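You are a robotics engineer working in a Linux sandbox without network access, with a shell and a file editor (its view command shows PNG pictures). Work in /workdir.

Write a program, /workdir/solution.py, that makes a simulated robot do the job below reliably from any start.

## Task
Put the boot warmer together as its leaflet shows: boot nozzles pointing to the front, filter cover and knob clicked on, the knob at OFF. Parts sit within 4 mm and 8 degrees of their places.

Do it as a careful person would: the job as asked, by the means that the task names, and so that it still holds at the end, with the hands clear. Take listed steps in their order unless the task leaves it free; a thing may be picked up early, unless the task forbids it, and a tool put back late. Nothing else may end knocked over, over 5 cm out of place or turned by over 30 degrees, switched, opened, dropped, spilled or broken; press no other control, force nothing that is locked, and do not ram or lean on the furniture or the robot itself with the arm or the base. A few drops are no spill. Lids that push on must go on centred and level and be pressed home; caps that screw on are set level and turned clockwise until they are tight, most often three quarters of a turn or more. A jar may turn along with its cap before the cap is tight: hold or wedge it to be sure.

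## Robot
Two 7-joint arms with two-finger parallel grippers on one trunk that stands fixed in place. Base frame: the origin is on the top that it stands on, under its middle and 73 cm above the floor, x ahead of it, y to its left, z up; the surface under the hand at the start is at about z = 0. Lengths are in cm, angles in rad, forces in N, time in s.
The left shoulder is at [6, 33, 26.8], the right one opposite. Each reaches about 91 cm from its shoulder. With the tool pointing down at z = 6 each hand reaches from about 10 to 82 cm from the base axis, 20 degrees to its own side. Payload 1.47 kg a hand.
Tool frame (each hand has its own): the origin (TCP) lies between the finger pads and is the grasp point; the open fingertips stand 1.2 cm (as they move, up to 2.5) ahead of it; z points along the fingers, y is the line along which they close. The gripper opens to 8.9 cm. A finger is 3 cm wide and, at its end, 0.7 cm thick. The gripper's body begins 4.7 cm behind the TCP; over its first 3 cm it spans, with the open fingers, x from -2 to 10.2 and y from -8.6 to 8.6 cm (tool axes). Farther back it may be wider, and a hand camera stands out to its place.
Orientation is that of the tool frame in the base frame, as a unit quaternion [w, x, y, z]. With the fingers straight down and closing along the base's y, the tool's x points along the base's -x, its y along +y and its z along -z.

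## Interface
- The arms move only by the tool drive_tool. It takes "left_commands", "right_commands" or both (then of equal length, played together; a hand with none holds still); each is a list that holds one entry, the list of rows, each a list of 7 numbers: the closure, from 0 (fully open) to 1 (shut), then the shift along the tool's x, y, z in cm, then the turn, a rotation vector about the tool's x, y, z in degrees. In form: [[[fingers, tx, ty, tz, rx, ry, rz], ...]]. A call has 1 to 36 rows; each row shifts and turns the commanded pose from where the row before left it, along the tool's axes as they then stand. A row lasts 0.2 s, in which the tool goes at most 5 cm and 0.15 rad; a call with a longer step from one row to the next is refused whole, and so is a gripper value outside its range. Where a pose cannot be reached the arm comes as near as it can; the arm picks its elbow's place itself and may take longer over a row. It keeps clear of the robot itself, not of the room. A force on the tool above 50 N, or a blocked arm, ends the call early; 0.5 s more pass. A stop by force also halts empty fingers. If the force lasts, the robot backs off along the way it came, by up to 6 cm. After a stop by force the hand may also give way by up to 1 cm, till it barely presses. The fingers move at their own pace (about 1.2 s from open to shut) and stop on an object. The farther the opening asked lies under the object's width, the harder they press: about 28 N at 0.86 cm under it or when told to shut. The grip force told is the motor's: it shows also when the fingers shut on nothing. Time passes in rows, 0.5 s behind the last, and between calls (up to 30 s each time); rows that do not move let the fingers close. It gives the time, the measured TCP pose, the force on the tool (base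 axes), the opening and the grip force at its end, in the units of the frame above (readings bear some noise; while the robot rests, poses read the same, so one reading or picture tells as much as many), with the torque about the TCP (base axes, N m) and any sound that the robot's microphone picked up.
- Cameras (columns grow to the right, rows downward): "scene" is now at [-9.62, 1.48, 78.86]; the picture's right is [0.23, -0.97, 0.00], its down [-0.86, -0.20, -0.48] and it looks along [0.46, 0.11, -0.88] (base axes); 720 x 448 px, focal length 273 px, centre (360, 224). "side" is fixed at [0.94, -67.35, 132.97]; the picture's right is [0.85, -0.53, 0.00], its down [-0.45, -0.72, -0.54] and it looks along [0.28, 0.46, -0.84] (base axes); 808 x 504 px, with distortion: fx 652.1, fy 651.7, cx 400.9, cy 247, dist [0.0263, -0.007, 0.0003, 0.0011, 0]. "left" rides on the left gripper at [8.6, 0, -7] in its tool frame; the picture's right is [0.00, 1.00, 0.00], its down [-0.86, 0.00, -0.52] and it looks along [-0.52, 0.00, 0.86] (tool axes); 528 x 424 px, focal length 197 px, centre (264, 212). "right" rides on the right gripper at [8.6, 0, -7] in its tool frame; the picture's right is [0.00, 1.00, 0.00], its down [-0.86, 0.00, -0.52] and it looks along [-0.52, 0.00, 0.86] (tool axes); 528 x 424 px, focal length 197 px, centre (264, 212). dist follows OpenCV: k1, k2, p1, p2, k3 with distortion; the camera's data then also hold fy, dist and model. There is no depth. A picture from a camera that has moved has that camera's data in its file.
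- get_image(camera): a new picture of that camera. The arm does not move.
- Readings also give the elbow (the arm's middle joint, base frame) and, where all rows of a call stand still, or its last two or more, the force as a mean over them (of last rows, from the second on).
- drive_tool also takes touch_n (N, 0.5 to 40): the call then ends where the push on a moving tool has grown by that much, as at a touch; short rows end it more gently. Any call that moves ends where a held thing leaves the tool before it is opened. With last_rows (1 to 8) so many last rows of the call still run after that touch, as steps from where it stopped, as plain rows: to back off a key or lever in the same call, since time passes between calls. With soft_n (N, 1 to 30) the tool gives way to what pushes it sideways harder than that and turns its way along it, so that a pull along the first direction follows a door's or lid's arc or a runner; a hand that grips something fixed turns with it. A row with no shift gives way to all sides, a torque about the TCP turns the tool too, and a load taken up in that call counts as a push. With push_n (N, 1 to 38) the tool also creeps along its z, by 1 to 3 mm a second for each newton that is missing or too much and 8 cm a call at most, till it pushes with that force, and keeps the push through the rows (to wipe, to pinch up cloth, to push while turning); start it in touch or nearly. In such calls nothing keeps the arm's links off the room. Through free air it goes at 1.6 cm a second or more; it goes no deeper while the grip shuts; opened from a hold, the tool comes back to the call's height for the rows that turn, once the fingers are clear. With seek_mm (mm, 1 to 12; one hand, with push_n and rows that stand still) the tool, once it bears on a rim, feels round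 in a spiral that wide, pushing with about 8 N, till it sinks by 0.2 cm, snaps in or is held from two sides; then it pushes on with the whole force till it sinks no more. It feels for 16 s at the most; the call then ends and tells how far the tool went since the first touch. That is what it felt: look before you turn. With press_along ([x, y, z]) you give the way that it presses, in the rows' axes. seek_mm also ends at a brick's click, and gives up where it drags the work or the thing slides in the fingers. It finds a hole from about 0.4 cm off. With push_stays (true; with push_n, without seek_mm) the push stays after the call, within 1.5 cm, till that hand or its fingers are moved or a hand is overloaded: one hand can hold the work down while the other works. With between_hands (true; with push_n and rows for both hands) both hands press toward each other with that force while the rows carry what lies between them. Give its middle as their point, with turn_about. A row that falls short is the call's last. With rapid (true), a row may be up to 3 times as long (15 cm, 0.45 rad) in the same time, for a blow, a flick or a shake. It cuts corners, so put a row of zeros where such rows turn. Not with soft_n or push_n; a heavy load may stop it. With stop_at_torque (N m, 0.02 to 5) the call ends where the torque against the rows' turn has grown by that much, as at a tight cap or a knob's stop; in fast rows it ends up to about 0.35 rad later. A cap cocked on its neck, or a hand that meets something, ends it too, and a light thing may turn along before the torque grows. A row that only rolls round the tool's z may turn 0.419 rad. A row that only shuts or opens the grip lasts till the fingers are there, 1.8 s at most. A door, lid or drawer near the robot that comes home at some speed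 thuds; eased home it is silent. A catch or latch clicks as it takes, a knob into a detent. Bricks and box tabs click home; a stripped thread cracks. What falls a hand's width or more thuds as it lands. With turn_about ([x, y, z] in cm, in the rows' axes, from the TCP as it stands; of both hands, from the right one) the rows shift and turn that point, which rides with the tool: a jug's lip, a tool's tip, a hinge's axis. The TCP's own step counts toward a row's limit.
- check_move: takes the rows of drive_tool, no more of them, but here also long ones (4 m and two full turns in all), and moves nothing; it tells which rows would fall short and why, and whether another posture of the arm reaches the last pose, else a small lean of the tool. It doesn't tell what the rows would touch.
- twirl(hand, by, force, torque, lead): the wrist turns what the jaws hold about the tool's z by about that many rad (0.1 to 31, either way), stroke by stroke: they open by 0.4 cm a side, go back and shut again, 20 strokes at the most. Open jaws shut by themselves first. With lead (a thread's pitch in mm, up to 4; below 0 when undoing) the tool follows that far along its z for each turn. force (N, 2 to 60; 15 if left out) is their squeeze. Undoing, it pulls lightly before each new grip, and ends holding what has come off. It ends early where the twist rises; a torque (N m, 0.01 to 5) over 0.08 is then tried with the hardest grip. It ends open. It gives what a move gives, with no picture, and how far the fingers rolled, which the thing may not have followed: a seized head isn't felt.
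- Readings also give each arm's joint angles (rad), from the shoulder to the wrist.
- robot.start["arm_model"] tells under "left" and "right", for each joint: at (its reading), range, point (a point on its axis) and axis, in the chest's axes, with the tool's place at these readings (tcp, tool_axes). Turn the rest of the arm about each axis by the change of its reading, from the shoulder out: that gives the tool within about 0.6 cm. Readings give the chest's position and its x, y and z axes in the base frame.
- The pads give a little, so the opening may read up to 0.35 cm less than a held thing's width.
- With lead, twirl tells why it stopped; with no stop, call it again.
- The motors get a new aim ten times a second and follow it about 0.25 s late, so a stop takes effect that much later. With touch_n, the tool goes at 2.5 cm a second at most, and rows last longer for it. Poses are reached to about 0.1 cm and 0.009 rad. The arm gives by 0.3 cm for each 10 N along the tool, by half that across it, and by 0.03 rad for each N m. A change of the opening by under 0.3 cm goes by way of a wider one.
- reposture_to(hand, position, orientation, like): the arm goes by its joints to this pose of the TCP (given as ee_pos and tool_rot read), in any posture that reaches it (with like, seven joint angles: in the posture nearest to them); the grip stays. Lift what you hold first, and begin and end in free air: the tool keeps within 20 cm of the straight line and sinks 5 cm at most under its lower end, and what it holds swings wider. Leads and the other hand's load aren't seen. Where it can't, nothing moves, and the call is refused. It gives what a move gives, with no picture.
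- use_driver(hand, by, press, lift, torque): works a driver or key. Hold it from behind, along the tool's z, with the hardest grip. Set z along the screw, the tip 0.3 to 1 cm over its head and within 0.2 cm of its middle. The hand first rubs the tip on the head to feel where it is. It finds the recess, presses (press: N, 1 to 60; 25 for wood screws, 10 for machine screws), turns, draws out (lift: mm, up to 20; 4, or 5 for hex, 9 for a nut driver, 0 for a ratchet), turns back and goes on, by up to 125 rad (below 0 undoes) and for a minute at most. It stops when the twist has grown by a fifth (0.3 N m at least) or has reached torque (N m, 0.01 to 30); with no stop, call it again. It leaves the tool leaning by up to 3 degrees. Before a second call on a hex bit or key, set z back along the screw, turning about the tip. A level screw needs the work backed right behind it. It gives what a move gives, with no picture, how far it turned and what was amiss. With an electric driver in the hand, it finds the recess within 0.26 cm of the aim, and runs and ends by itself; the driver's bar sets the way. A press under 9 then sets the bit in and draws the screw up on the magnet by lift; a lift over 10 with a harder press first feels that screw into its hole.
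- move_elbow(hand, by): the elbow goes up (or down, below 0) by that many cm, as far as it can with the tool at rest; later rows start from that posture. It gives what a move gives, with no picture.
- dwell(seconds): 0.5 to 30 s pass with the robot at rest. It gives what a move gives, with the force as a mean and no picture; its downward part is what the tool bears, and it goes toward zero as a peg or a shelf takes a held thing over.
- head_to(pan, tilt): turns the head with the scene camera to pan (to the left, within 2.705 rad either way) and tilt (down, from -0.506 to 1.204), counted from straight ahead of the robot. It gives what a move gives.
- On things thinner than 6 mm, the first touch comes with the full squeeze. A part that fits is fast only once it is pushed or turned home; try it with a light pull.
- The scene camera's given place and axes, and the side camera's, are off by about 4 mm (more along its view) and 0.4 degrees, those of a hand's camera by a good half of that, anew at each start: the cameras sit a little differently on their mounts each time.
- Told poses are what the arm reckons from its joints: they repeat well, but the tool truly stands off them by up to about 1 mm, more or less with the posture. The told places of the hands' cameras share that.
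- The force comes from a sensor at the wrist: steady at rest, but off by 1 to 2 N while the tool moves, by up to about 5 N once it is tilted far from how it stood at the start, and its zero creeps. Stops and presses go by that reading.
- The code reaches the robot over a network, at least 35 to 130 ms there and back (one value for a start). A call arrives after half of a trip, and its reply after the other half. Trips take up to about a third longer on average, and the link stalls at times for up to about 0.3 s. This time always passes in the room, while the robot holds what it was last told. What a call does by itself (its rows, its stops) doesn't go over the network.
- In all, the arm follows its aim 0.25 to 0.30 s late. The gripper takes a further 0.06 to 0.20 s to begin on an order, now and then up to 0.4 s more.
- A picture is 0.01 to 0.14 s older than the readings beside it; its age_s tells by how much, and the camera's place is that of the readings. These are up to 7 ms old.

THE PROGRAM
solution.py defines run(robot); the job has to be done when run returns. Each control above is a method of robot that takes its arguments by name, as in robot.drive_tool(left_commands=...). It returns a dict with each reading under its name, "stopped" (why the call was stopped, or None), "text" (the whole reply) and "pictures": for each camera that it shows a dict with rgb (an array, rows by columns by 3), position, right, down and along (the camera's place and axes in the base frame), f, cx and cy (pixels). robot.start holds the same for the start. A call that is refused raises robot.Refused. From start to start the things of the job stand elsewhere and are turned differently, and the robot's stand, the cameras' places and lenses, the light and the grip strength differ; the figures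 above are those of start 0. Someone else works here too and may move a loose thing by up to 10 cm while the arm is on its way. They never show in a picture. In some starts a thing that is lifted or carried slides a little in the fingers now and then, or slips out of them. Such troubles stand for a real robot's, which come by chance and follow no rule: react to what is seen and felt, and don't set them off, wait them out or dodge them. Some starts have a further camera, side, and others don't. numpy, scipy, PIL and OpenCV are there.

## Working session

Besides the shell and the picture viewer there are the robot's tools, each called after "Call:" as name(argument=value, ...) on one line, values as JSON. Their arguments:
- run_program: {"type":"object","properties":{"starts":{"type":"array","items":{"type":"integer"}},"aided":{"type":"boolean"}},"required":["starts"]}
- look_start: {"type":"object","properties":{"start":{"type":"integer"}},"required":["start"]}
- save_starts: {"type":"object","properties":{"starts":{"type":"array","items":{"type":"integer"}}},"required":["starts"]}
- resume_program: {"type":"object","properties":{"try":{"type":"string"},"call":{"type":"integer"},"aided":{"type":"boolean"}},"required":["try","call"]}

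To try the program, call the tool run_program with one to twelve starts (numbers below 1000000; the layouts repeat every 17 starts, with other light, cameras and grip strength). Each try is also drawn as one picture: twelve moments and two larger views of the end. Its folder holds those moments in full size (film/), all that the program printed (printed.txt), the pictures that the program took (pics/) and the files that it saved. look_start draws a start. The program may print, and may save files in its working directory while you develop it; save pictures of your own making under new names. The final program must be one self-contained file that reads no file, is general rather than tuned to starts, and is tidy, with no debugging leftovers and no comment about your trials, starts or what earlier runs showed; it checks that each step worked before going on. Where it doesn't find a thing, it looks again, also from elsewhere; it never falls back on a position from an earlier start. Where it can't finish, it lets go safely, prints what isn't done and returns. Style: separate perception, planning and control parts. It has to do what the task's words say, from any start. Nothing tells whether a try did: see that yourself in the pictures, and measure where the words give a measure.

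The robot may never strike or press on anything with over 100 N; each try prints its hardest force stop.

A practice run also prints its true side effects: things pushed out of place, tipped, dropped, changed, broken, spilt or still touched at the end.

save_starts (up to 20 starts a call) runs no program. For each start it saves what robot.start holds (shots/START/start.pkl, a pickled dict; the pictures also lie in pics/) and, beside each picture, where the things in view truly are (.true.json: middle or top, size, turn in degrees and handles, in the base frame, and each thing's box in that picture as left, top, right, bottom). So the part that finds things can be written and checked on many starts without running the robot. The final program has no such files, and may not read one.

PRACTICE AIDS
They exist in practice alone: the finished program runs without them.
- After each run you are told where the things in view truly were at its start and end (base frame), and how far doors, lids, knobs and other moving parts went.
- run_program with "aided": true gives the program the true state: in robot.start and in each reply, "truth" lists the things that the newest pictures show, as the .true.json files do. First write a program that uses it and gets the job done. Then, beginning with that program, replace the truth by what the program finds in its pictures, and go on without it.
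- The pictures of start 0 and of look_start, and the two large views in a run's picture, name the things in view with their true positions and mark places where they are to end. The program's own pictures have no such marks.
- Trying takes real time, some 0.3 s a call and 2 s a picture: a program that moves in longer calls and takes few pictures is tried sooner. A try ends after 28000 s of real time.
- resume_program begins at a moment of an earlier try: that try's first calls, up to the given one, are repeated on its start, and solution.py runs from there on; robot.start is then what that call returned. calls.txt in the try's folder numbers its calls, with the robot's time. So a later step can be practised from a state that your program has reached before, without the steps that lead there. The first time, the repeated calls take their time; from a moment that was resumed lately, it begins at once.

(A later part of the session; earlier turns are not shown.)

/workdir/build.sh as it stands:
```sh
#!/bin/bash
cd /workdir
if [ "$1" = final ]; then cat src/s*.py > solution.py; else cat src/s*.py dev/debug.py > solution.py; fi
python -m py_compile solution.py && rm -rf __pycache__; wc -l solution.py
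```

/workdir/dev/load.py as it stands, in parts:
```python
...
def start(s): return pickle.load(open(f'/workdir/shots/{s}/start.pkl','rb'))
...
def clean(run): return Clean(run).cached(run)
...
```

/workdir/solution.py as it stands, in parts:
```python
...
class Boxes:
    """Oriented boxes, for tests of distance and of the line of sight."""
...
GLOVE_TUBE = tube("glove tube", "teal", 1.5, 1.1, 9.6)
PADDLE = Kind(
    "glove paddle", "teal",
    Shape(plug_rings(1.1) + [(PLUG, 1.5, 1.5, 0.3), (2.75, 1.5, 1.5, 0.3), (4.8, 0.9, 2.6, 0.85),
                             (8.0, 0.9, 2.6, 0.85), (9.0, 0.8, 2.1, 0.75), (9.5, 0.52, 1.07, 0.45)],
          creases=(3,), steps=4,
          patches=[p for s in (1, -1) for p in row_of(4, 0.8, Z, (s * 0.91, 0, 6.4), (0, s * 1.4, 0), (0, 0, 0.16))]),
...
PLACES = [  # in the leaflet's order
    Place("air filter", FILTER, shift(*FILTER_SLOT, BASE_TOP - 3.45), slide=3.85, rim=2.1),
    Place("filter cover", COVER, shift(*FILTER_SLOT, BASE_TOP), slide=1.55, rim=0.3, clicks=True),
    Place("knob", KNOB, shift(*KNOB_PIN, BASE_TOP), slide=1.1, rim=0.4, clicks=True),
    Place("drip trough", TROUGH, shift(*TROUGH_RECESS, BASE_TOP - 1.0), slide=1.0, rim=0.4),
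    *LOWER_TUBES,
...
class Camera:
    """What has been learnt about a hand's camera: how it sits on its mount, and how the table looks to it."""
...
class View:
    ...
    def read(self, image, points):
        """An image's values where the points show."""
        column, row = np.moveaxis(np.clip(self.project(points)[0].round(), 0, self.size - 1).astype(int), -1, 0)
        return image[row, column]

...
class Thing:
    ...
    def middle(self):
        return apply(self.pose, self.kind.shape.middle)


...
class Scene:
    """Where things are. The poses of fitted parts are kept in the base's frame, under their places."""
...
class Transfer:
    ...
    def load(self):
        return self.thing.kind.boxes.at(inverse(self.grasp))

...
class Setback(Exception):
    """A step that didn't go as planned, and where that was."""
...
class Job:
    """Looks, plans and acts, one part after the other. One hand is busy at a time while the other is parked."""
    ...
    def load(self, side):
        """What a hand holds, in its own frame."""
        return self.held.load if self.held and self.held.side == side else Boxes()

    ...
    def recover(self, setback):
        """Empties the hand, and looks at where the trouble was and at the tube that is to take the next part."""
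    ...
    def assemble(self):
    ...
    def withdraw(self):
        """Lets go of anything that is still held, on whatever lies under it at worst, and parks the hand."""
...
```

View /workdir/runs/028_start353/film.png

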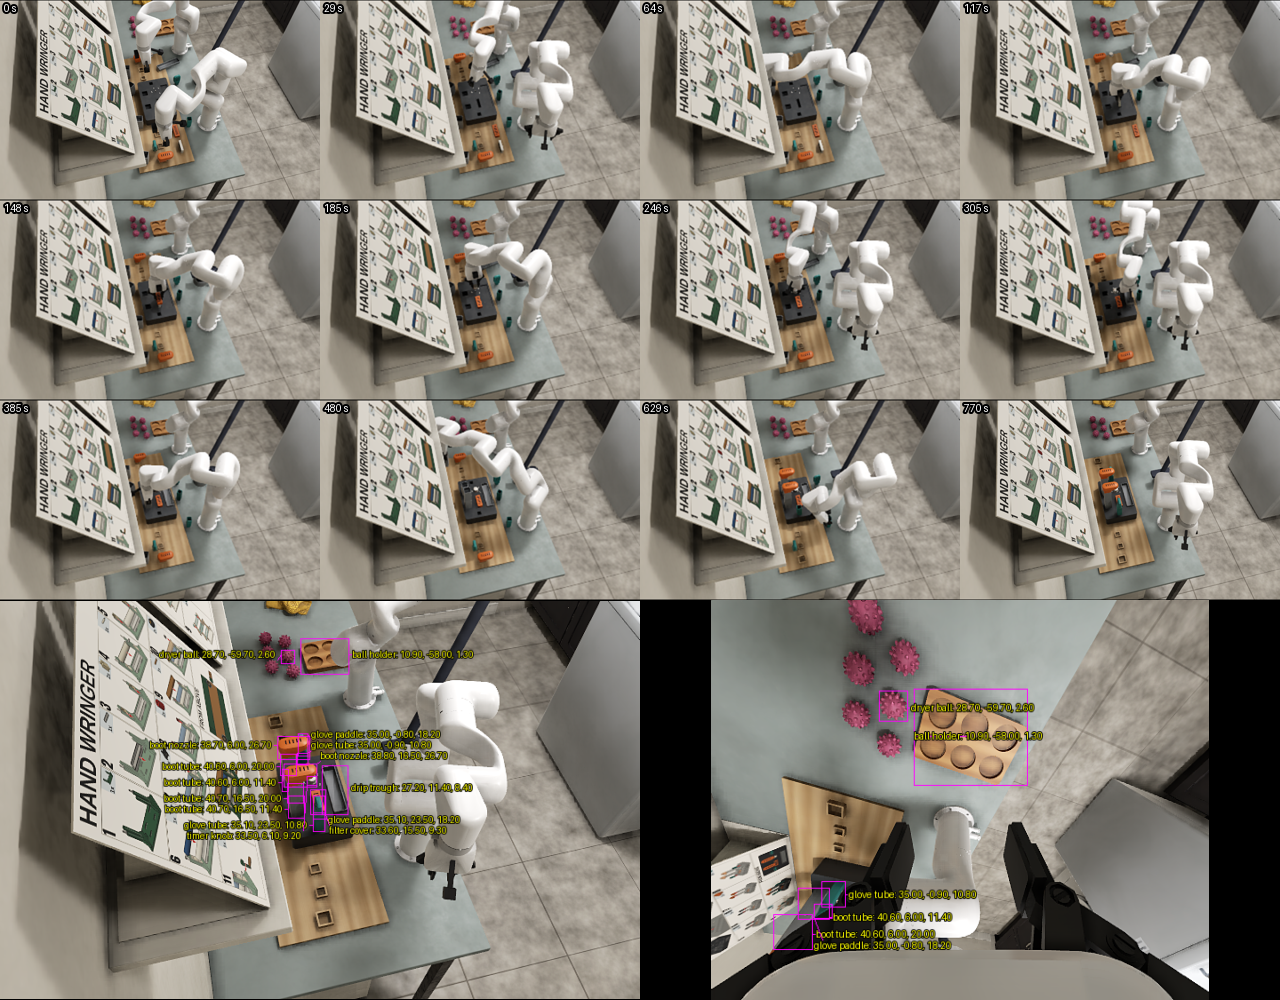

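View /workdir/runs/028_start352/film.png

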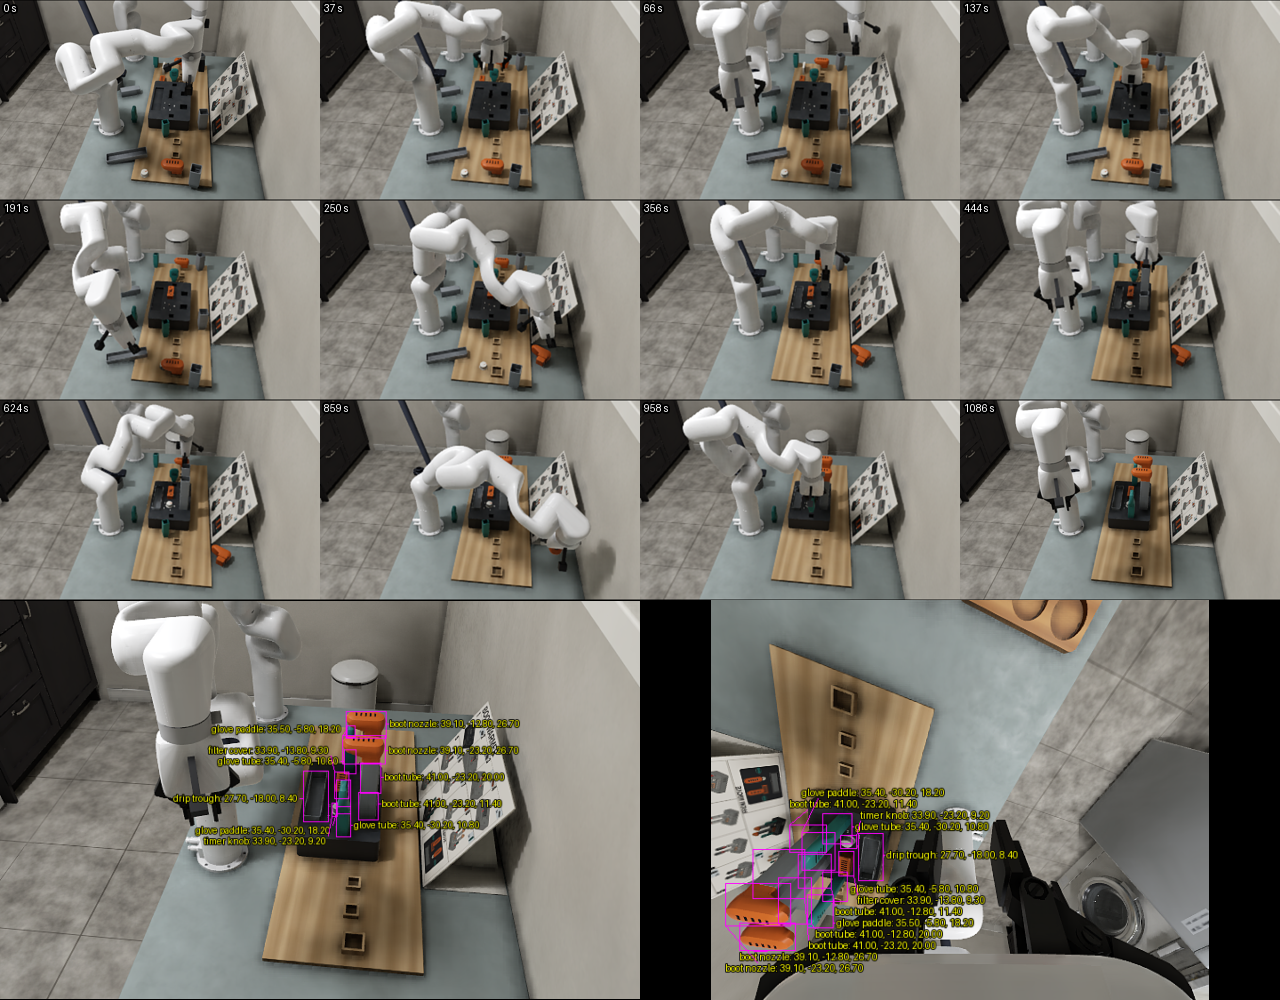

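```bash
cd /workdir && cp -r src /tmp/src_028 && cp solution.py /tmp/solution_028.py && python dev/pics.py 028_start353 t0=100 t1=800 | cut -c1-3800
```

```text
51l t102 (27.2,46.5,18.8) s0 | 53l t104 (27.3,46.5,10.7) s0 | 61l t115 (33.8,16.3,18.2) s1 | 67l t127 (33.8,16.2,22.4) s0 | 71l t133 (27.3,38.3,15.0) s15 | 73l t135 (27.3,36.5,8.1) s15 | 81l t148 (33.8,15.9,15.8) s15 | 87l t159 (33.9,13.0,22.0) s15 | 91l t166 (31.0,-28.4,15.2) s15 | 93l t169 (29.6,-30.1,7.6) s15 | 101l t183 (33.8,6.2,15.6) s15 | 103l t185 (33.8,6.2,15.8) s17 | 105l t186 (34.0,6.2,15.7) s17 | 108r t191 (44.5,-11.6,27.3) s58 | 119l t210 (33.1,3.4,22.1) s16 | 121l t211 (31.9,3.6,29.7) s20 | 123l t213 (37.2,4.9,29.7) s20 | 125l t216 (35.7,10.2,29.6) s20 | 127l t220 (31.9,3.5,29.6) s20 | 129l t222 (37.2,5.0,29.7) s20 | 131l t224 (35.7,10.2,29.7) s20 | 137r t240 (33.8,6.7,22.2) s0 | 139r t242 (33.7,6.9,14.4) s0 | 147r t254 (33.8,6.7,15.2) s0 | 149r t255 (33.7,6.9,15.3) s3 | 155r t265 (34.2,7.2,22.2) s2 | 158r t271 (19.5,-18.6,22.8) s6 | 160r t274 (20.4,-15.3,22.6) s20 | 162r t276 (21.8,-20.5,22.6) s20 | 166r t285 (20.5,-17.7,15.8) s10 | 168r t290 (19.3,-18.2,7.9) s10 | 177r t305 (27.6,12.6,15.2) s15 | 185r t334 (26.8,15.0,21.7) s15 | 192l t347 (23.8,9.8,29.0) s20 | 194l t349 (29.1,8.4,29.0) s20 | 196l t351 (30.5,13.7,29.0) s20 | 199l t362 (48.3,26.6,22.4) s0 | 201l t365 (48.2,26.4,16.3) s0 | 209l t379 (40.6,16.5,21.4) s0 | 215l t390 (40.5,16.5,27.3) s0 | 218l t397 (49.1,0.4,22.4) s1 | 220l t400 (49.1,0.4,16.3) s0 | 228l t414 (40.5,6.2,21.4) s0 | 234l t426 (40.4,5.9,27.3) s1 | 237l t433 (49.5,49.6,22.5) s1 | 239l t436 (49.6,49.6,16.3) s0 | 246l t449 (40.5,16.4,30.1) s1 | 252l t460 (40.7,16.5,35.8) s0 | 255l t466 (49.1,-14.3,22.5) s0 | 257l t469 (49.2,-14.6,16.2) s0 | 264l t482 (40.5,6.0,30.0) s0 | 272l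 t497 (40.9,6.0,35.9) s1 | 275l t502 (39.1,51.0,19.2) s0 | 277l t504 (39.2,50.9,12.5) s0 | 285l t518 (40.1,16.5,35.3) s0 | 291l t530 (39.9,16.5,41.2) s0 | 297r t541 (39.8,-26.9,18.6) s0 | 299r t543 (39.9,-26.9,12.4) s0 | 307r t556 (40.7,6.1,34.8) s0 | 313r t568 (40.3,6.2,40.7) s1 | 320l t584 (21.0,9.2,19.7) s15 | 322l t586 (20.0,10.2,14.0) s15 | 331l t603 (34.8,24.1,20.2) s15 | 338l t615 (34.8,27.1,25.7) s17 | 341l t620 (24.5,31.4,18.5) s30 | 343l t622 (21.4,31.7,13.4) s30 | 352l t642 (34.8,-2.0,20.2) s30 | 354l t644 (34.9,-1.5,20.0) s30 | 360l t654 (34.7,-7.1,24.3) s30 | 366l t665 (42.6,43.6,20.8) s0 | 368l t667 (42.5,43.7,15.1) s0 | 376l t681 (35.0,23.6,27.2) s1 | 383l t692 (35.1,24.0,33.1) s2 | 388l t704 (16.8,-1.5,19.5) s1 | 390l t707 (17.0,-1.5,13.9) s0 | 399l t725 (34.8,-0.9,27.1) s0 | 405l t736 (35.0,-0.6,32.9) s1 | 409l t741 (30.1,11.3,35.8) s20 | 411l t743 (32.1,8.1,35.7) s20 | 414l t746 (37.8,11.3,35.7) s20 | 416l t750 (32.0,14.7,35.7) s20 | 418l t758 (35.4,4.1,47.2) s20 | 420l t761 (37.9,6.5,47.6) s6 | 422l t764 (38.7,9.8,47.2) s20
```

```bash
cd /workdir && cat > /tmp/h.py <<'E'
exec(open('/workdir/dev/load.py').read())
c=clean('025_start344'); s=c.scene
A=lambda a: 'np.array(%r)'%np.asarray(a).round(5).tolist()
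loose=', '.join(f"Thing({'GLOVE_TUBE' if t.kind is GLOVE_TUBE else 'PADDLE'}, {A(t.pose)})" for t in s.loose if t.kind in (GLOVE_TUBE,PADDLE))
txt=open('/tmp/solution_028.py').read()+f'''

def run(robot):
    job = Job(robot)
    job.cameras = {{ {', '.join(f"'{h}': Camera({A(k.correction)}, {A(k.table)})" for h,k in c.cams.items())} }}
    job.scene = Scene({A(s.base)}, {A(s.board)}, {A(s.leaflet)}, Boxes({A(s.table.poses)}, {A(s.table.halves)}), Boxes({A(s.clutter.poses)}, {A(s.clutter.halves)}), [{loose}], {{p: p.pose for p in PLACES[:9]}})
    job.hands["left"].catches = 2
    job.recover(Setback("x", np.array([37.9, -36.9, 4.7])))
    print([(t.kind.name, t.middle.round(1)) for t in job.scene.loose])
    try:
        job.assemble()
        print("The boot warmer is put together.")
    except Exception as trouble:
        print("Stopped", trouble)
    job.withdraw()
'''
open('/workdir/solution.py','w').write(txt)
st=start(0); print([k for k in st])
E
OMP_NUM_THREADS=1 python /tmp/h.py && python -m py_compile solution.py && rm -rf __pycache__
```

```text
['stopped', 'text', 'time', 'left_ee_pos', 'left_tool_rot', 'left_wrist_force', 'left_wrist_torque', 'left_finger_gap', 'left_gripper_force', 'left_joint angles', 'left_elbow', 'right_ee_pos', 'right_tool_rot', 'right_wrist_force', 'right_wrist_torque', 'right_finger_gap', 'right_gripper_force', 'right_joint angles', 'right_elbow', 'chest position', 'chest axes', 'head pan, tilt', 'pictures', 'arm_model']
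```

Call:
resume_program(try="025_start344", call=293, aided=false)

```text
start 344: the program ran to its end; ended at 942 s after 178 calls; force stops 0; side effects: none; picture: runs/029_start344/film.png
truly, at the start (base frame, cm): boot tube middle [35.2, 30.1, 6.6], turned -61.0 degrees; boot tube middle [48.1, -14.6, 6.6], turned -81.0 degrees; boot tube middle [48.9, 14.3, 6.6], turned 131.0 degrees; boot tube middle [31.6, -23.5, 6.6], turned -23.0 degrees; boot nozzle middle [38.0, 41.0, 4.7], turned -90.0 degrees; glove tube middle [21.9, 39.9, 6.0], turned -123.0 degrees; glove paddle middle [18.1, 16.7, 4.8], turned -54.0 degrees; boot nozzle middle [38.0, -37.0, 4.7], turned -90.0 degrees; glove tube middle [46.7, -33.4, 6.0], turned -117.0 degrees; glove paddle middle [53.2, -25.4, 6.0], turned -120.0 degrees; air filter middle [27.4, 36.5, 3.7], turned -90.0 degrees; drip trough middle [18.0, -23.1, 2.1], turned 163.0 degrees; filter cover middle [27.5, 20.5, 2.3], turned -178.0 degrees; timer knob middle [29.6, -39.4, 2.2], turned -117.0 degrees; boot warmer base middle [34.4, 2.0, 5.3], turned -90.0 degrees; boot warmer board middle [37.9, 2.0, 1.4], turned -90.0 degrees
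truly, at the end (base frame, cm): boot tube middle [41.0, 7.2, 20.0], turned -90.0 degrees; boot tube middle [41.0, 7.2, 11.4], turned -90.0 degrees; boot tube middle [41.0, -3.1, 11.4], turned 90.0 degrees; boot tube middle [41.0, -3.1, 20.0], turned -1.0 degrees; boot nozzle middle [39.1, 7.1, 26.7], turned -90.0 degrees; glove tube middle [35.4, -10.2, 10.8], turned 90.0 degrees; glove paddle middle [35.4, -10.2, 18.2], turned -90.0 degrees; boot nozzle middle [39.1, -3.1, 26.7], turned -91.0 degrees; glove tube middle [35.4, 14.2, 10.8], turned -90.0 degrees; glove paddle middle [35.5, 14.1, 18.2], turned -90.0 degrees; air filter middle [33.9, 6.2, 7.3], turned -90.0 degrees; drip trough middle [27.6, 2.0, 8.4], turned 90.0 degrees; filter cover middle [33.9, 6.2, 9.3], turned 90.0 degrees; timer knob middle [33.9, -3.2, 9.2], turned -90.0 degrees; ball holder middle [10.9, -68.0, 1.3], turned -90.0 degrees; dryer ball middle [28.2, -61.1, 2.6], turned -176.0 degrees
[('glove paddle', array([18. , 16.7,  4.8])), ('glove paddle', array([ 53.2, -25.4,   5.9])), ('glove tube', array([21.8, 39.9,  6. ])), ('glove tube', array([ 46.6, -33.3,   6. ])), ('boot nozzle', array([ 36.9, -36.8,   3.7]))]
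The boot warmer is put together.
```

```bash
cd /workdir && ./build.sh final && cmp solution.py /tmp/solution_028.py && echo restored
```

```text
2640 solution.py
restored
```

Call:
run_program(starts=[363,364,365,366,367,368,369,370,371,372,373,374], aided=false)

```text
start 363: the program ran to its end; ended at 897 s after 481 calls; force stops 0; side effects: none; picture: runs/030_start363/film.png
truly, at the start (base frame, cm): boot tube middle [46.3, 31.5, 6.6], turned -126.0 degrees; boot tube middle [49.1, -28.7, 6.6], turned 13.0 degrees; boot tube middle [11.0, 20.7, 2.1], turned -168.0 degrees; boot tube middle [49.5, -36.0, 6.6], turned -149.0 degrees; boot nozzle middle [38.0, 41.0, 4.7], turned -90.0 degrees; glove tube middle [21.5, 33.0, 6.0], turned -116.0 degrees; glove paddle middle [26.0, 52.3, 1.3], turned -3.0 degrees; boot nozzle middle [38.0, -37.0, 4.7], turned -90.0 degrees; glove tube middle [57.4, -33.7, 4.8], turned 119.0 degrees; glove paddle middle [26.3, -19.5, 6.0], turned -124.0 degrees; air filter middle [27.4, 36.5, 3.7], turned -90.0 degrees; drip trough middle [17.1, -18.6, 1.2], turned 90.0 degrees; filter cover middle [27.4, 25.0, 2.3], turned -90.0 degrees; timer knob middle [26.7, -39.2, 2.2], turned -65.0 degrees; boot warmer base middle [34.4, 2.0, 5.3], turned -90.0 degrees; boot warmer board middle [37.9, 2.0, 1.4], turned -90.0 degrees
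truly, at the end (base frame, cm): boot tube middle [41.0, 7.2, 20.0], turned -180.0 degrees; boot tube middle [41.0, -3.2, 11.4], turned 0.0 degrees; boot tube middle [40.9, -3.2, 20.0], turned 0.0 degrees; boot tube middle [41.0, 7.2, 11.4], turned -90.0 degrees; boot nozzle middle [39.1, 7.3, 26.7], turned -90.0 degrees; glove tube middle [35.4, -10.2, 10.8], turned 180.0 degrees; glove paddle middle [35.4, -10.2, 18.2], turned -90.0 degrees; boot nozzle middle [39.0, -3.2, 26.7], turned -91.0 degrees; glove tube middle [35.4, 14.2, 10.8], turned 90.0 degrees; glove paddle middle [35.4, 14.2, 18.2], turned -89.0 degrees; air filter middle [33.9, 6.2, 7.3], turned -90.0 degrees; drip trough middle [27.6, 2.0, 8.4], turned 90.0 degrees; filter cover middle [33.9, 6.2, 9.3], turned -90.0 degrees; timer knob middle [33.9, -3.2, 9.2], turned -91.0 degrees; ball holder middle [10.9, -68.0, 1.3], turned -90.0 degrees; dryer ball middle [28.2, -61.1, 2.6], turned -176.0 degrees
The boot warmer is put together.

start 364: the program ran to its end; ended at 678 s after 367 calls; force stops 0; side effects: none; picture: runs/030_start364/film.png
truly, at the start (base frame, cm): boot tube middle [47.6, 38.6, 6.6], turned 141.0 degrees; boot tube middle [44.3, -27.8, 6.6], turned -53.0 degrees; boot tube middle [49.8, 16.2, 6.6], turned -114.0 degrees; boot tube middle [52.0, -27.0, 6.6], turned -5.0 degrees; boot nozzle middle [38.0, 41.0, 4.7], turned -90.0 degrees; glove tube middle [57.4, 38.2, 4.8], turned -106.0 degrees; glove paddle middle [48.5, 7.7, 6.0], turned 171.0 degrees; boot nozzle middle [38.0, -37.0, 4.7], turned -90.0 degrees; glove tube middle [26.0, -47.0, 4.8], turned -44.0 degrees; glove paddle middle [52.8, -37.1, 6.0], turned 147.0 degrees; air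 filter middle [27.4, 36.5, 3.7], turned -90.0 degrees; drip trough middle [22.3, -25.0, 2.4], turned -55.0 degrees; filter cover middle [29.2, 24.5, 2.3], turned -123.0 degrees; timer knob middle [28.9, -41.2, 2.2], turned -94.0 degrees; boot warmer base middle [34.4, 2.0, 5.3], turned -90.0 degrees; boot warmer board middle [37.9, 2.0, 1.4], turned -90.0 degrees
truly, at the end (base frame, cm): boot tube middle [40.9, -3.2, 20.0], turned 90.0 degrees; boot tube middle [41.0, -3.2, 11.4], turned 0.0 degrees; boot tube middle [40.9, 7.2, 20.0], turned -90.0 degrees; boot tube middle [41.0, 7.2, 11.4], turned 0.0 degrees; boot nozzle middle [39.0, 7.3, 26.7], turned -90.0 degrees; glove tube middle [35.4, 14.2, 10.8], turned -90.0 degrees; glove paddle middle [35.4, -10.2, 18.2], turned 89.0 degrees; boot nozzle middle [39.0, -3.2, 26.7], turned -90.0 degrees; glove tube middle [35.4, -10.2, 10.8], turned -91.0 degrees; glove paddle middle [35.4, 14.2, 18.2], turned -90.0 degrees; air filter middle [33.9, 6.2, 7.3], turned -90.0 degrees; drip trough middle [27.5, 2.0, 8.4], turned 90.0 degrees; filter cover middle [33.9, 6.2, 9.3], turned -90.0 degrees; timer knob middle [33.9, -3.2, 9.2], turned -92.0 degrees; ball holder middle [10.9, -68.0, 1.3], turned -90.0 degrees; dryer ball middle [28.2, -61.1, 2.6], turned -176.0 degrees
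The boot warmer is put together.

start 365: the program ran to its end; ended at 873 s after 458 calls; force stops 0; side effects: none; picture: runs/030_start365/film.png
truly, at the start (base frame, cm): boot tube middle [50.6, 15.1, 6.6], turned -79.0 degrees; boot tube middle [46.0, -31.5, 6.6], turned 38.0 degrees; boot tube middle [34.4, 16.6, 6.6], turned 0.0 degrees; boot tube middle [50.6, -6.6, 6.6], turned -14.0 degrees; boot nozzle middle [38.0, 36.0, 4.7], turned -90.0 degrees; glove tube middle [35.3, 26.7, 6.0], turned 14.0 degrees; glove paddle middle [32.9, 44.4, 4.8], turned -65.0 degrees; boot nozzle middle [38.0, -42.0, 4.7], turned -90.0 degrees; glove tube middle [48.5, -12.7, 6.0], turned -95.0 degrees; glove paddle middle [59.4, -35.0, 1.3], turned 68.0 degrees; air filter middle [26.9, 33.0, 3.7], turned 83.0 degrees; drip trough middle [23.4, -29.4, 2.4], turned 33.0 degrees; filter cover middle [27.4, 20.0, 2.3], turned -90.0 degrees; timer knob middle [26.7, -44.2, 2.2], turned -65.0 degrees; boot warmer base middle [34.4, -3.0, 5.3], turned -90.0 degrees; boot warmer board middle [37.9, -3.0, 1.4], turned -90.0 degrees
truly, at the end (base frame, cm): boot tube middle [41.2, 2.2, 20.0], turned -90.0 degrees; boot tube middle [41.1, -8.3, 11.4], turned 90.0 degrees; boot tube middle [41.1, -8.3, 20.0], turned 0.0 degrees; boot tube middle [41.2, 2.2, 11.4], turned 0.0 degrees; boot nozzle middle [39.2, 2.2, 26.7], turned -90.0 degrees; glove tube middle [35.7, 9.2, 10.8], turned 0.0 degrees; glove paddle middle [35.7, 9.2, 18.2], turned -90.0 degrees; boot nozzle middle [39.2, -8.3, 26.7], turned -90.0 degrees; glove tube middle [35.5, -15.1, 10.8], turned -90.0 degrees; glove paddle middle [35.5, -15.1, 18.2], turned 90.0 degrees;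 drip trough middle [27.8, -2.9, 8.4], turned 90.0 degrees; filter cover middle [34.1, 1.2, 9.3], turned -90.0 degrees; timer knob middle [34.0, -8.2, 9.2], turned -91.0 degrees; dryer ball middle [28.2, -66.1, 2.6], turned -176.0 degrees; ball holder middle [10.9, -73.0, 1.3], turned -90.0 degrees; dryer ball middle [28.7, -74.7, 2.6], turned 137.0 degrees
Setback: the left hand didn't get through: stopped (left hand): the held thing left the tool; the commanded pose is now the measured one.
Setback: the drip trough isn't as it was.
The boot warmer is put together.

start 366: the program ran to its end; ended at 915 s after 496 calls; force stops 0; side effects: none; picture: runs/030_start366/film.png
truly, at the start (base frame, cm): boot tube middle [56.3, 39.5, 5.4], turned -92.0 degrees; boot tube middle [58.1, -15.2, 5.4], turned -162.0 degrees; boot tube middle [50.2, 14.6, 6.6], turned -3.0 degrees; boot tube middle [11.6, -24.2, 2.1], turned -93.0 degrees; boot nozzle middle [38.0, 51.0, 4.7], turned -90.0 degrees; glove tube middle [33.5, 43.1, 6.0], turned -179.0 degrees; glove paddle middle [36.1, 58.5, 4.8], turned 21.0 degrees; boot nozzle middle [38.0, -27.0, 4.7], turned -90.0 degrees; glove tube middle [33.7, -15.5, 6.0], turned 167.0 degrees; glove paddle middle [49.8, -6.7, 6.0], turned -178.0 degrees; air filter middle [27.4, 46.5, 3.7], turned -90.0 degrees; drip trough middle [16.6, -12.0, 2.0], turned 144.0 degrees; filter cover middle [27.4, 35.0, 2.3], turned -90.0 degrees; timer knob middle [26.7, -29.2, 2.2], turned -65.0 degrees; dryer ball middle [36.0, -55.2, 2.6], turned -35.0 degrees
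truly, at the end (base frame, cm): boot tube middle [41.0, 6.8, 11.4], turned -90.0 degrees; boot tube middle [40.9, 17.2, 20.0], turned -90.0 degrees; boot tube middle [41.0, 17.3, 11.4], turned 0.0 degrees; boot tube middle [41.0, 6.9, 20.0], turned 180.0 degrees; boot nozzle middle [39.0, 17.2, 26.7], turned -90.0 degrees; glove tube middle [35.3, 24.2, 10.8], turned -180.0 degrees; glove paddle middle [35.3, 24.2, 18.2], turned 90.0 degrees; boot nozzle middle [39.2, 6.9, 26.7], turned -90.0 degrees; glove tube middle [35.4, -0.2, 10.8], turned -180.0 degrees; glove paddle middle [35.5, -0.1, 18.2], turned 91.0 degrees; air filter middle [33.9, 16.3, 7.3], turned -90.0 degrees; drip trough middle [27.7, 12.0, 8.4], turned -90.0 degrees; filter cover middle [33.9, 16.2, 9.3], turned 90.0 degrees; timer knob middle [33.9, 6.8, 9.2], turned -91.0 degrees; ball holder middle [10.9, -58.0, 1.3], turned -90.0 degrees; dryer ball middle [28.7, -59.7, 2.6], turned 137.0 degrees
Setback: a catch has come undone.
Setback: the drip trough isn't as it was.
Setback: the right hand didn't get through: stopped in row 1 (right hand): the held thing left the tool; the commanded pose is now the measured one.
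The boot warmer is put together.

start 367: the program ran to its end; ended at 688 s after 382 calls; force stops 0; side effects: none; picture: runs/030_start367/film.png
truly, at the start (base frame, cm): boot tube middle [17.9, 17.8, 5.4], turned 56.0 degrees; boot tube middle [48.0, -51.7, 6.6], turned -129.0 degrees; boot tube middle [44.7, 21.5, 6.6], turned 154.0 degrees; boot tube middle [58.1, -35.6, 5.4], turned -62.0 degrees; boot nozzle middle [38.0, 31.0, 4.7], turned -90.0 degrees; glove tube middle [52.9, 24.8, 6.0], turned -13.0 degrees; glove paddle middle [47.3, 31.3, 6.0], turned -19.0 degrees; boot nozzle middle [38.0, -47.0, 4.7], turned -90.0 degrees; glove tube middle [20.0, -36.7, 4.8], turned -23.0 degrees; glove paddle middle [34.5, -33.2, 6.0], turned 147.0 degrees; air filter middle [27.4, 26.5, 3.7], turned -90.0 degrees; drip trough middle [26.7, -35.3, 2.4], turned -90.0 degrees; filter cover middle [27.4, 15.0, 2.3], turned -90.0 degrees; timer knob middle [26.7, -49.2, 2.2], turned -65.0 degrees; boot warmer base middle [34.4, -8.0, 5.3], turned -90.0 degrees; boot warmer board middle [37.9, -8.0, 1.4], turned -90.0 degrees
truly, at the end (base frame, cm): boot tube middle [41.0, -13.2, 20.0], turned 89.0 degrees; boot tube middle [41.0, -13.2, 11.4], turned -90.0 degrees; boot tube middle [41.0, -2.8, 20.0], turned 90.0 degrees; boot tube middle [41.0, -2.8, 11.4], turned 0.0 degrees; boot nozzle middle [39.1, -13.2, 26.7], turned -91.0 degrees; glove tube middle [35.4, 4.2, 10.8], turned 0.0 degrees; glove paddle middle [35.4, -20.1, 18.2], turned -90.0 degrees; boot nozzle middle [39.1, -2.8, 26.7], turned -90.0 degrees; glove tube middle [35.4, -20.1, 10.8], turned -90.0 degrees; glove paddle middle [35.4, 4.2, 18.2], turned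 -91.0 degrees; air filter middle [33.9, -3.8, 7.3], turned -90.0 degrees; drip trough middle [27.6, -7.9, 8.4], turned 90.0 degrees; filter cover middle [33.9, -3.8, 9.3], turned -90.0 degrees; timer knob middle [33.9, -13.2, 9.2], turned -88.0 degrees; dryer ball middle [28.2, -71.1, 2.6], turned -176.0 degrees; ball holder middle [10.9, -78.0, 1.3], turned -90.0 degrees
The boot warmer is put together.

start 368: the program ran to its end; ended at 856 s after 463 calls; force stops 0; side effects: none; picture: runs/030_start368/film.png
truly, at the start (base frame, cm): boot tube middle [44.0, 22.3, 6.6], turned -91.0 degrees; boot tube middle [25.3, -24.3, 6.6], turned -163.0 degrees; boot tube middle [53.2, 37.1, 6.6], turned -26.0 degrees; boot tube middle [32.1, -45.3, 5.4], turned 4.0 degrees; boot nozzle middle [38.0, 41.0, 4.7], turned -90.0 degrees; glove tube middle [35.2, 23.8, 6.0], turned -15.0 degrees; glove paddle middle [30.1, 54.5, 1.3], turned -23.0 degrees; boot nozzle middle [38.0, -37.0, 4.7], turned -90.0 degrees; glove tube middle [17.3, -4.2, 4.8], turned -117.0 degrees; glove paddle middle [33.2, -21.3, 6.0], turned -100.0 degrees; air filter middle [27.4, 36.5, 3.7], turned -90.0 degrees; drip trough middle [19.0, -41.1, 2.1], turned -124.0 degrees; filter cover middle [27.4, 25.0, 2.3], turned -90.0 degrees; timer knob middle [29.6, -40.2, 2.2], turned 172.0 degrees; boot warmer base middle [34.4, 2.0, 5.3], turned -90.0 degrees; boot warmer board middle [37.9, 2.0, 1.4], turned -90.0 degrees
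truly, at the end (base frame, cm): boot tube middle [41.0, -3.2, 11.4], turned -90.0 degrees; boot tube middle [41.0, -3.2, 20.0], turned -180.0 degrees; boot tube middle [41.1, 7.2, 20.0], turned -90.0 degrees; boot tube middle [41.0, 7.2, 11.4], turned 90.0 degrees; boot nozzle middle [39.2, 7.2, 26.7], turned -90.0 degrees; glove tube middle [35.4, -10.2, 10.8], turned -89.0 degrees; glove paddle middle [35.4, -10.2, 18.2], turned -89.0 degrees; boot nozzle middle [39.1, -3.2, 26.7], turned -91.0 degrees; glove tube middle [35.4, 14.2, 10.8], turned -89.0 degrees; glove paddle middle [35.4, 14.2, 18.2], turned -89.0 degrees; air filter middle [34.0, 6.2, 7.3], turned -90.0 degrees; drip trough middle [27.6, 2.0, 8.4], turned -90.0 degrees; filter cover middle [33.9, 6.2, 9.3], turned -90.0 degrees; timer knob middle [33.9, -3.2, 9.2], turned -91.0 degrees; ball holder middle [10.9, -68.0, 1.3], turned -90.0 degrees; dryer ball middle [28.2, -61.1, 2.6], turned -176.0 degrees
Setback: the fingers met something by the timer knob.
The boot warmer is put together.

start 369: the program ran to its end; ended at 1160 s after 611 calls; force stops 0; side effects: none; picture: runs/030_start369/film.png
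truly, at the start (base frame, cm): boot tube middle [49.5, 20.8, 6.6], turned 31.0 degrees; boot tube middle [47.2, -61.7, 6.6], turned 170.0 degrees; boot tube middle [10.6, -6.2, 2.1], turned 112.0 degrees; boot tube middle [50.5, -29.7, 6.6], turned 97.0 degrees; boot nozzle middle [38.0, 21.0, 4.7], turned -90.0 degrees; glove tube middle [22.0, 21.0, 6.0], turned 170.0 degrees; glove paddle middle [34.3, 6.0, 6.0], turned -168.0 degrees; boot nozzle middle [38.0, -57.0, 4.7], turned -90.0 degrees; glove tube middle [33.3, -37.0, 6.0], turned -67.0 degrees; glove paddle middle [16.8, -27.8, 4.8], turned -89.0 degrees; air filter middle [27.4, 16.5, 3.7], turned -90.0 degrees; drip trough middle [17.6, -50.9, 2.1], turned 15.0 degrees; filter cover middle [27.4, 5.0, 2.3], turned -90.0 degrees; timer knob middle [26.7, -59.2, 2.2], turned -65.0 degrees; boot warmer base middle [34.4, -18.0, 5.3], turned -90.0 degrees; boot warmer board middle [37.9, -18.0, 1.4], turned -90.0 degrees
truly, at the end (base frame, cm): boot tube middle [41.0, -23.2, 11.4], turned 0.0 degrees; boot tube middle [40.9, -12.8, 20.0], turned 1.0 degrees; boot tube middle [40.9, -23.2, 20.0], turned 0.0 degrees; boot tube middle [41.0, -12.8, 11.4], turned 90.0 degrees; boot nozzle middle [39.0, -23.2, 26.7], turned -90.0 degrees; glove tube middle [35.4, -30.2, 10.8], turned 90.0 degrees; glove paddle middle [35.4, -5.7, 18.2], turned -90.0 degrees; boot nozzle middle [39.0, -12.7, 26.7], turned -89.0 degrees; glove tube middle [35.4, -5.7, 10.8], turned 0.0 degrees; glove paddle middle [35.4, -30.2, 18.2], turned 90.0 degrees; air filter middle [33.9, -13.7, 7.3], turned -90.0 degrees; drip trough middle [27.5, -18.0, 8.4], turned 90.0 degrees; filter cover middle [33.9, -13.8, 9.3], turned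 -90.0 degrees; timer knob middle [33.9, -23.2, 9.2], turned -90.0 degrees
Setback: the drip trough isn't in its place.
Setback: the right hand didn't get through: stopped (right hand): the held thing left the tool; the commanded pose is now the measured one.
Setback: the right hand didn't get through: stopped in row 4 (right hand): the held thing left the tool; the commanded pose is now the measured one.
The boot warmer is put together.

start 370: the program ran to its end; ended at 676 s after 391 calls; force stops 0; side effects: none; picture: runs/030_start370/film.png
truly, at the start (base frame, cm): boot tube middle [48.4, 26.4, 6.6], turned 170.0 degrees; boot tube middle [49.2, 0.4, 6.6], turned -134.0 degrees; boot tube middle [49.7, 49.7, 6.6], turned 160.0 degrees; boot tube middle [49.3, -14.5, 6.6], turned 167.0 degrees; boot nozzle middle [38.0, 51.0, 4.7], turned -90.0 degrees; glove tube middle [18.4, 32.4, 4.8], turned -11.0 degrees; glove paddle middle [42.7, 43.7, 6.0], turned -94.0 degrees; boot nozzle middle [38.0, -27.0, 4.7], turned -90.0 degrees; glove tube middle [18.8, 11.5, 4.8], turned -132.0 degrees; glove paddle middle [17.0, -1.5, 4.8], turned 11.0 degrees; air filter middle [27.4, 46.5, 3.7], turned -90.0 degrees; drip trough middle [18.7, -18.6, 2.1], turned -162.0 degrees; filter cover middle [27.4, 35.0, 2.3], turned -90.0 degrees; timer knob middle [28.9, -31.1, 2.2], turned 50.0 degrees; boot warmer base middle [34.4, 12.0, 5.3], turned -90.0 degrees; boot warmer leaflet middle [64.7, 12.0, 13.3], turned -90.0 degrees
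truly, at the end (base frame, cm): boot tube middle [40.9, 17.2, 11.4], turned 180.0 degrees; boot tube middle [41.0, 6.8, 11.4], turned -90.0 degrees; boot tube middle [40.9, 17.2, 20.0], turned 90.0 degrees; boot tube middle [40.9, 6.8, 20.0], turned 180.0 degrees; boot nozzle middle [39.0, 17.1, 26.7], turned -90.0 degrees; glove tube middle [35.4, -0.1, 10.8], turned -90.0 degrees; glove paddle middle [35.4, 24.2, 18.2], turned -90.0 degrees; boot nozzle middle [39.0, 6.7, 26.7], turned -90.0 degrees; glove tube middle [35.4, 24.2, 10.8], turned 0.0 degrees; glove paddle middle [35.4, -0.1, 18.2], turned 90.0 degrees; air filter middle [33.8, 16.2, 7.3], turned -90.0 degrees; drip trough middle [27.6, 12.1, 8.4], turned -90.0 degrees; filter cover middle [33.9, 16.2, 9.3], turned -90.0 degrees; timer knob middle [33.9, 6.8, 9.2], turned -88.0 degrees; ball holder middle [10.9, -58.0, 1.3], turned -90.0 degrees; dryer ball middle [28.7, -59.7, 2.6], turned 137.0 degrees
Setback: the filter cover isn't as it was.
The boot warmer is put together.

start 371: the program ran to its end; ended at 750 s after 413 calls; force stops 0; side effects: none; picture: runs/030_start371/film.png
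truly, at the start (base frame, cm): boot tube middle [18.2, 25.4, 5.4], turned 141.0 degrees; boot tube middle [18.0, -18.2, 5.4], turned -92.0 degrees; boot tube middle [48.8, 9.5, 6.6], turned 65.0 degrees; boot tube middle [49.5, -0.2, 6.6], turned -7.0 degrees; boot nozzle middle [38.0, 41.0, 4.7], turned -90.0 degrees; glove tube middle [42.5, 31.7, 6.0], turned 170.0 degrees; glove paddle middle [56.9, 37.4, 4.8], turned 53.0 degrees; boot nozzle middle [38.0, -37.0, 4.7], turned -90.0 degrees; glove tube middle [55.8, -31.9, 4.8], turned -82.0 degrees; glove paddle middle [50.1, -22.1, 6.0], turned 84.0 degrees; air filter middle [27.4, 36.5, 3.7], turned -90.0 degrees; drip trough middle [26.7, -25.3, 2.4], turned -90.0 degrees; filter cover middle [27.4, 25.0, 2.3], turned -90.0 degrees; timer knob middle [26.7, -41.0, 2.2], turned 47.0 degrees; boot warmer base middle [34.4, 2.0, 5.3], turned -90.0 degrees; boot warmer board middle [37.9, 2.0, 1.4], turned -90.0 degrees
truly, at the end (base frame, cm): boot tube middle [40.9, -3.3, 20.0], turned 180.0 degrees; boot tube middle [41.0, 7.2, 20.0], turned -91.0 degrees; boot tube middle [40.9, -3.3, 11.4], turned 90.0 degrees; boot tube middle [41.0, 7.2, 11.4], turned -1.0 degrees; boot nozzle middle [39.0, -3.3, 26.7], turned -90.0 degrees; glove tube middle [35.4, 14.1, 10.8], turned -180.0 degrees; glove paddle middle [35.3, -10.2, 18.2], turned -90.0 degrees; boot nozzle middle [39.0, 7.2, 26.7], turned -91.0 degrees; glove tube middle [35.4, -10.2, 10.8], turned -90.0 degrees; glove paddle middle [35.4, 14.1, 18.2], turned 91.0 degrees; air filter middle [33.9, 6.1, 7.3], turned -90.0 degrees; drip trough middle [27.5, 2.0, 8.4], turned -90.0 degrees; filter cover middle [33.9, 6.2, 9.3], turned -90.0 degrees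; timer knob middle [33.9, -3.2, 9.2], turned -91.0 degrees; ball holder middle [10.9, -68.0, 1.3], turned -90.0 degrees; dryer ball middle [28.2, -61.1, 2.6], turned -176.0 degrees
Setback: the filter cover isn't as it was.
The boot warmer is put together.

start 372: the program ran to its end; ended at 985 s after 542 calls; force stops 0; side effects: none; picture: runs/030_start372/film.png
truly, at the start (base frame, cm): boot tube middle [34.9, 39.7, 5.4], turned 5.0 degrees; boot tube middle [18.4, -43.7, 5.4], turned 121.0 degrees; boot tube middle [49.5, -6.8, 6.6], turned 83.0 degrees; boot tube middle [35.1, -55.5, 5.4], turned -169.0 degrees; boot nozzle middle [38.0, 31.0, 4.7], turned -90.0 degrees; glove tube middle [17.2, 19.9, 4.8], turned -154.0 degrees; glove paddle middle [63.6, 16.1, 1.3], turned 102.0 degrees; boot nozzle middle [38.0, -47.0, 4.7], turned -90.0 degrees; glove tube middle [16.4, -26.9, 1.5], turned 124.0 degrees; glove paddle middle [47.2, -38.4, 6.0], turned -81.0 degrees; air filter middle [27.4, 26.5, 3.7], turned -90.0 degrees; drip trough middle [26.7, -35.3, 2.4], turned -90.0 degrees; filter cover middle [27.4, 15.0, 2.3], turned -90.0 degrees; timer knob middle [29.5, -49.3, 2.2], turned 151.0 degrees; boot warmer base middle [34.4, -8.0, 5.3], turned -90.0 degrees; boot warmer board middle [37.9, -8.0, 1.4], turned -90.0 degrees
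truly, at the end (base frame, cm): boot tube middle [41.1, -2.8, 20.0], turned -90.0 degrees; boot tube middle [41.0, -13.2, 20.0], turned 179.0 degrees; boot tube middle [41.0, -2.8, 11.4], turned 90.0 degrees; boot tube middle [41.0, -13.2, 11.4], turned -90.0 degrees; boot nozzle middle [39.1, -13.1, 26.7], turned -91.0 degrees; glove tube middle [35.4, 4.2, 10.8], turned -1.0 degrees; glove paddle middle [35.4, -20.1, 18.2], turned 90.0 degrees; boot nozzle middle [39.2, -2.8, 26.7], turned -90.0 degrees; glove tube middle [35.4, -20.2, 10.8], turned 90.0 degrees; glove paddle middle [35.3, 4.1, 18.2], turned -91.0 degrees; air filter middle [33.9, -3.8, 7.3], turned -89.0 degrees; drip trough middle [27.6, -8.0, 8.4], turned 90.0 degrees; filter cover middle [33.9, -3.8, 9.3], turned -90.0 degrees; timer knob middle [33.9, -13.2, 9.2], turned -91.0 degrees; dryer ball middle [28.2, -71.1, 2.6], turned -176.0 degrees; ball holder middle [10.9, -78.0, 1.3], turned -90.0 degrees
The boot warmer is put together.

start 373: the program ran to its end; ended at 780 s after 421 calls; force stops 0; side effects: none; picture: runs/030_start373/film.png
truly, at the start (base frame, cm): boot tube middle [50.5, 11.6, 6.6], turned -69.0 degrees; boot tube middle [48.6, -45.5, 6.6], turned -178.0 degrees; boot tube middle [50.1, 34.0, 6.6], turned 71.0 degrees; boot tube middle [47.5, -26.5, 6.6], turned 61.0 degrees; boot nozzle middle [38.0, 36.0, 4.7], turned -90.0 degrees; glove tube middle [34.5, 43.5, 4.8], turned -48.0 degrees; glove paddle middle [23.7, 39.1, 6.0], turned -120.0 degrees; boot nozzle middle [38.0, -42.0, 4.7], turned -90.0 degrees; glove tube middle [33.3, -50.6, 4.8], turned -49.0 degrees; glove paddle middle [35.7, -34.8, 6.0], turned -145.0 degrees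; air filter middle [27.4, 31.5, 3.7], turned -90.0 degrees; drip trough middle [17.8, -37.1, 1.2], turned -93.0 degrees; filter cover middle [25.5, 19.5, 2.3], turned 40.0 degrees; timer knob middle [26.7, -44.2, 2.2], turned -65.0 degrees; boot warmer base middle [34.4, -3.0, 5.3], turned -90.0 degrees; boot warmer board middle [37.9, -3.0, 1.4], turned -90.0 degrees
truly, at the end (base frame, cm): boot tube middle [41.1, 2.2, 20.0], turned -89.0 degrees; boot tube middle [41.0, -8.2, 11.4], turned -90.0 degrees; boot tube middle [41.0, -8.2, 20.0], turned 0.0 degrees; boot tube middle [41.0, 2.2, 11.4], turned 90.0 degrees; boot nozzle middle [39.2, 2.2, 26.7], turned -89.0 degrees; glove tube middle [35.4, -15.2, 10.8], turned -180.0 degrees; glove paddle middle [35.4, -15.1, 18.2], turned 90.0 degrees; boot nozzle middle [39.1, -8.1, 26.7], turned -90.0 degrees; glove tube middle [35.4, 9.2, 10.8], turned 90.0 degrees; glove paddle middle [35.4, 9.2, 18.2], turned -90.0 degrees; air filter middle [33.9, 1.2, 7.3], turned -90.0 degrees; drip trough middle [27.6, -2.9, 8.4], turned 90.0 degrees; filter cover middle [33.9, 1.2, 9.3], turned 90.0 degrees; timer knob middle [33.9, -8.2, 9.2], turned -88.0 degrees; dryer ball middle [28.2, -66.1, 2.6], turned -176.0 degrees; ball holder middle [10.9, -73.0, 1.3], turned -90.0 degrees
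Setback: the boot nozzle isn't as it was.
The boot warmer is put together.

start 374: the program ran to its end; ended at 913 s after 488 calls; force stops 0; side effects: none; picture: runs/030_start374/film.png
truly, at the start (base frame, cm): boot tube middle [35.2, 55.4, 2.1], turned 162.0 degrees; boot tube middle [46.5, -18.3, 6.6], turned 61.0 degrees; boot tube middle [52.1, 31.8, 6.6], turned -54.0 degrees; boot tube middle [46.8, -32.4, 6.6], turned -164.0 degrees; boot nozzle middle [38.0, 41.0, 4.7], turned -90.0 degrees; glove tube middle [34.1, 28.6, 6.0], turned 112.0 degrees; glove paddle middle [32.8, 21.3, 6.0], turned -61.0 degrees; boot nozzle middle [38.0, -37.0, 4.7], turned -90.0 degrees; glove tube middle [57.8, -22.5, 4.8], turned 78.0 degrees; glove paddle middle [64.7, -36.8, 1.3], turned -103.0 degrees; air filter middle [27.4, 36.5, 3.7], turned -90.0 degrees; drip trough middle [22.5, -26.5, 2.4], turned -34.0 degrees; filter cover middle [27.4, 25.0, 2.3], turned -90.0 degrees; timer knob middle [26.7, -39.2, 2.2], turned -65.0 degrees; boot warmer base middle [34.4, 2.0, 5.3], turned -90.0 degrees; boot warmer board middle [37.9, 2.0, 1.4], turned -90.0 degrees
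truly, at the end (base frame, cm): boot tube middle [41.0, -3.3, 20.0], turned 0.0 degrees; boot tube middle [41.0, 7.2, 11.4], turned 91.0 degrees; boot tube middle [41.0, 7.2, 20.0], turned -89.0 degrees; boot tube middle [41.0, -3.2, 11.4], turned -90.0 degrees; boot nozzle middle [39.1, 7.2, 26.7], turned -89.0 degrees; glove tube middle [35.4, 14.2, 10.8], turned -180.0 degrees; glove paddle middle [35.4, 14.2, 18.2], turned 90.0 degrees; boot nozzle middle [39.0, -3.2, 26.7], turned -90.0 degrees; glove tube middle [35.4, -10.2, 10.8], turned 89.0 degrees; glove paddle middle [35.3, -10.2, 18.2], turned -91.0 degrees; air filter middle [33.9, 6.2, 7.3], turned -90.0 degrees; drip trough middle [27.6, 2.1, 8.4], turned 90.0 degrees; filter cover middle [33.9, 6.2, 9.3], turned -90.0 degrees; timer knob middle [33.9, -3.2, 9.2], turned -90.0 degrees; ball holder middle [10.9, -68.0, 1.3], turned -90.0 degrees; dryer ball middle [28.2, -61.1, 2.6], turned -176.0 degrees
Setback: the timer knob isn't as it was.
The boot warmer is put together.
```

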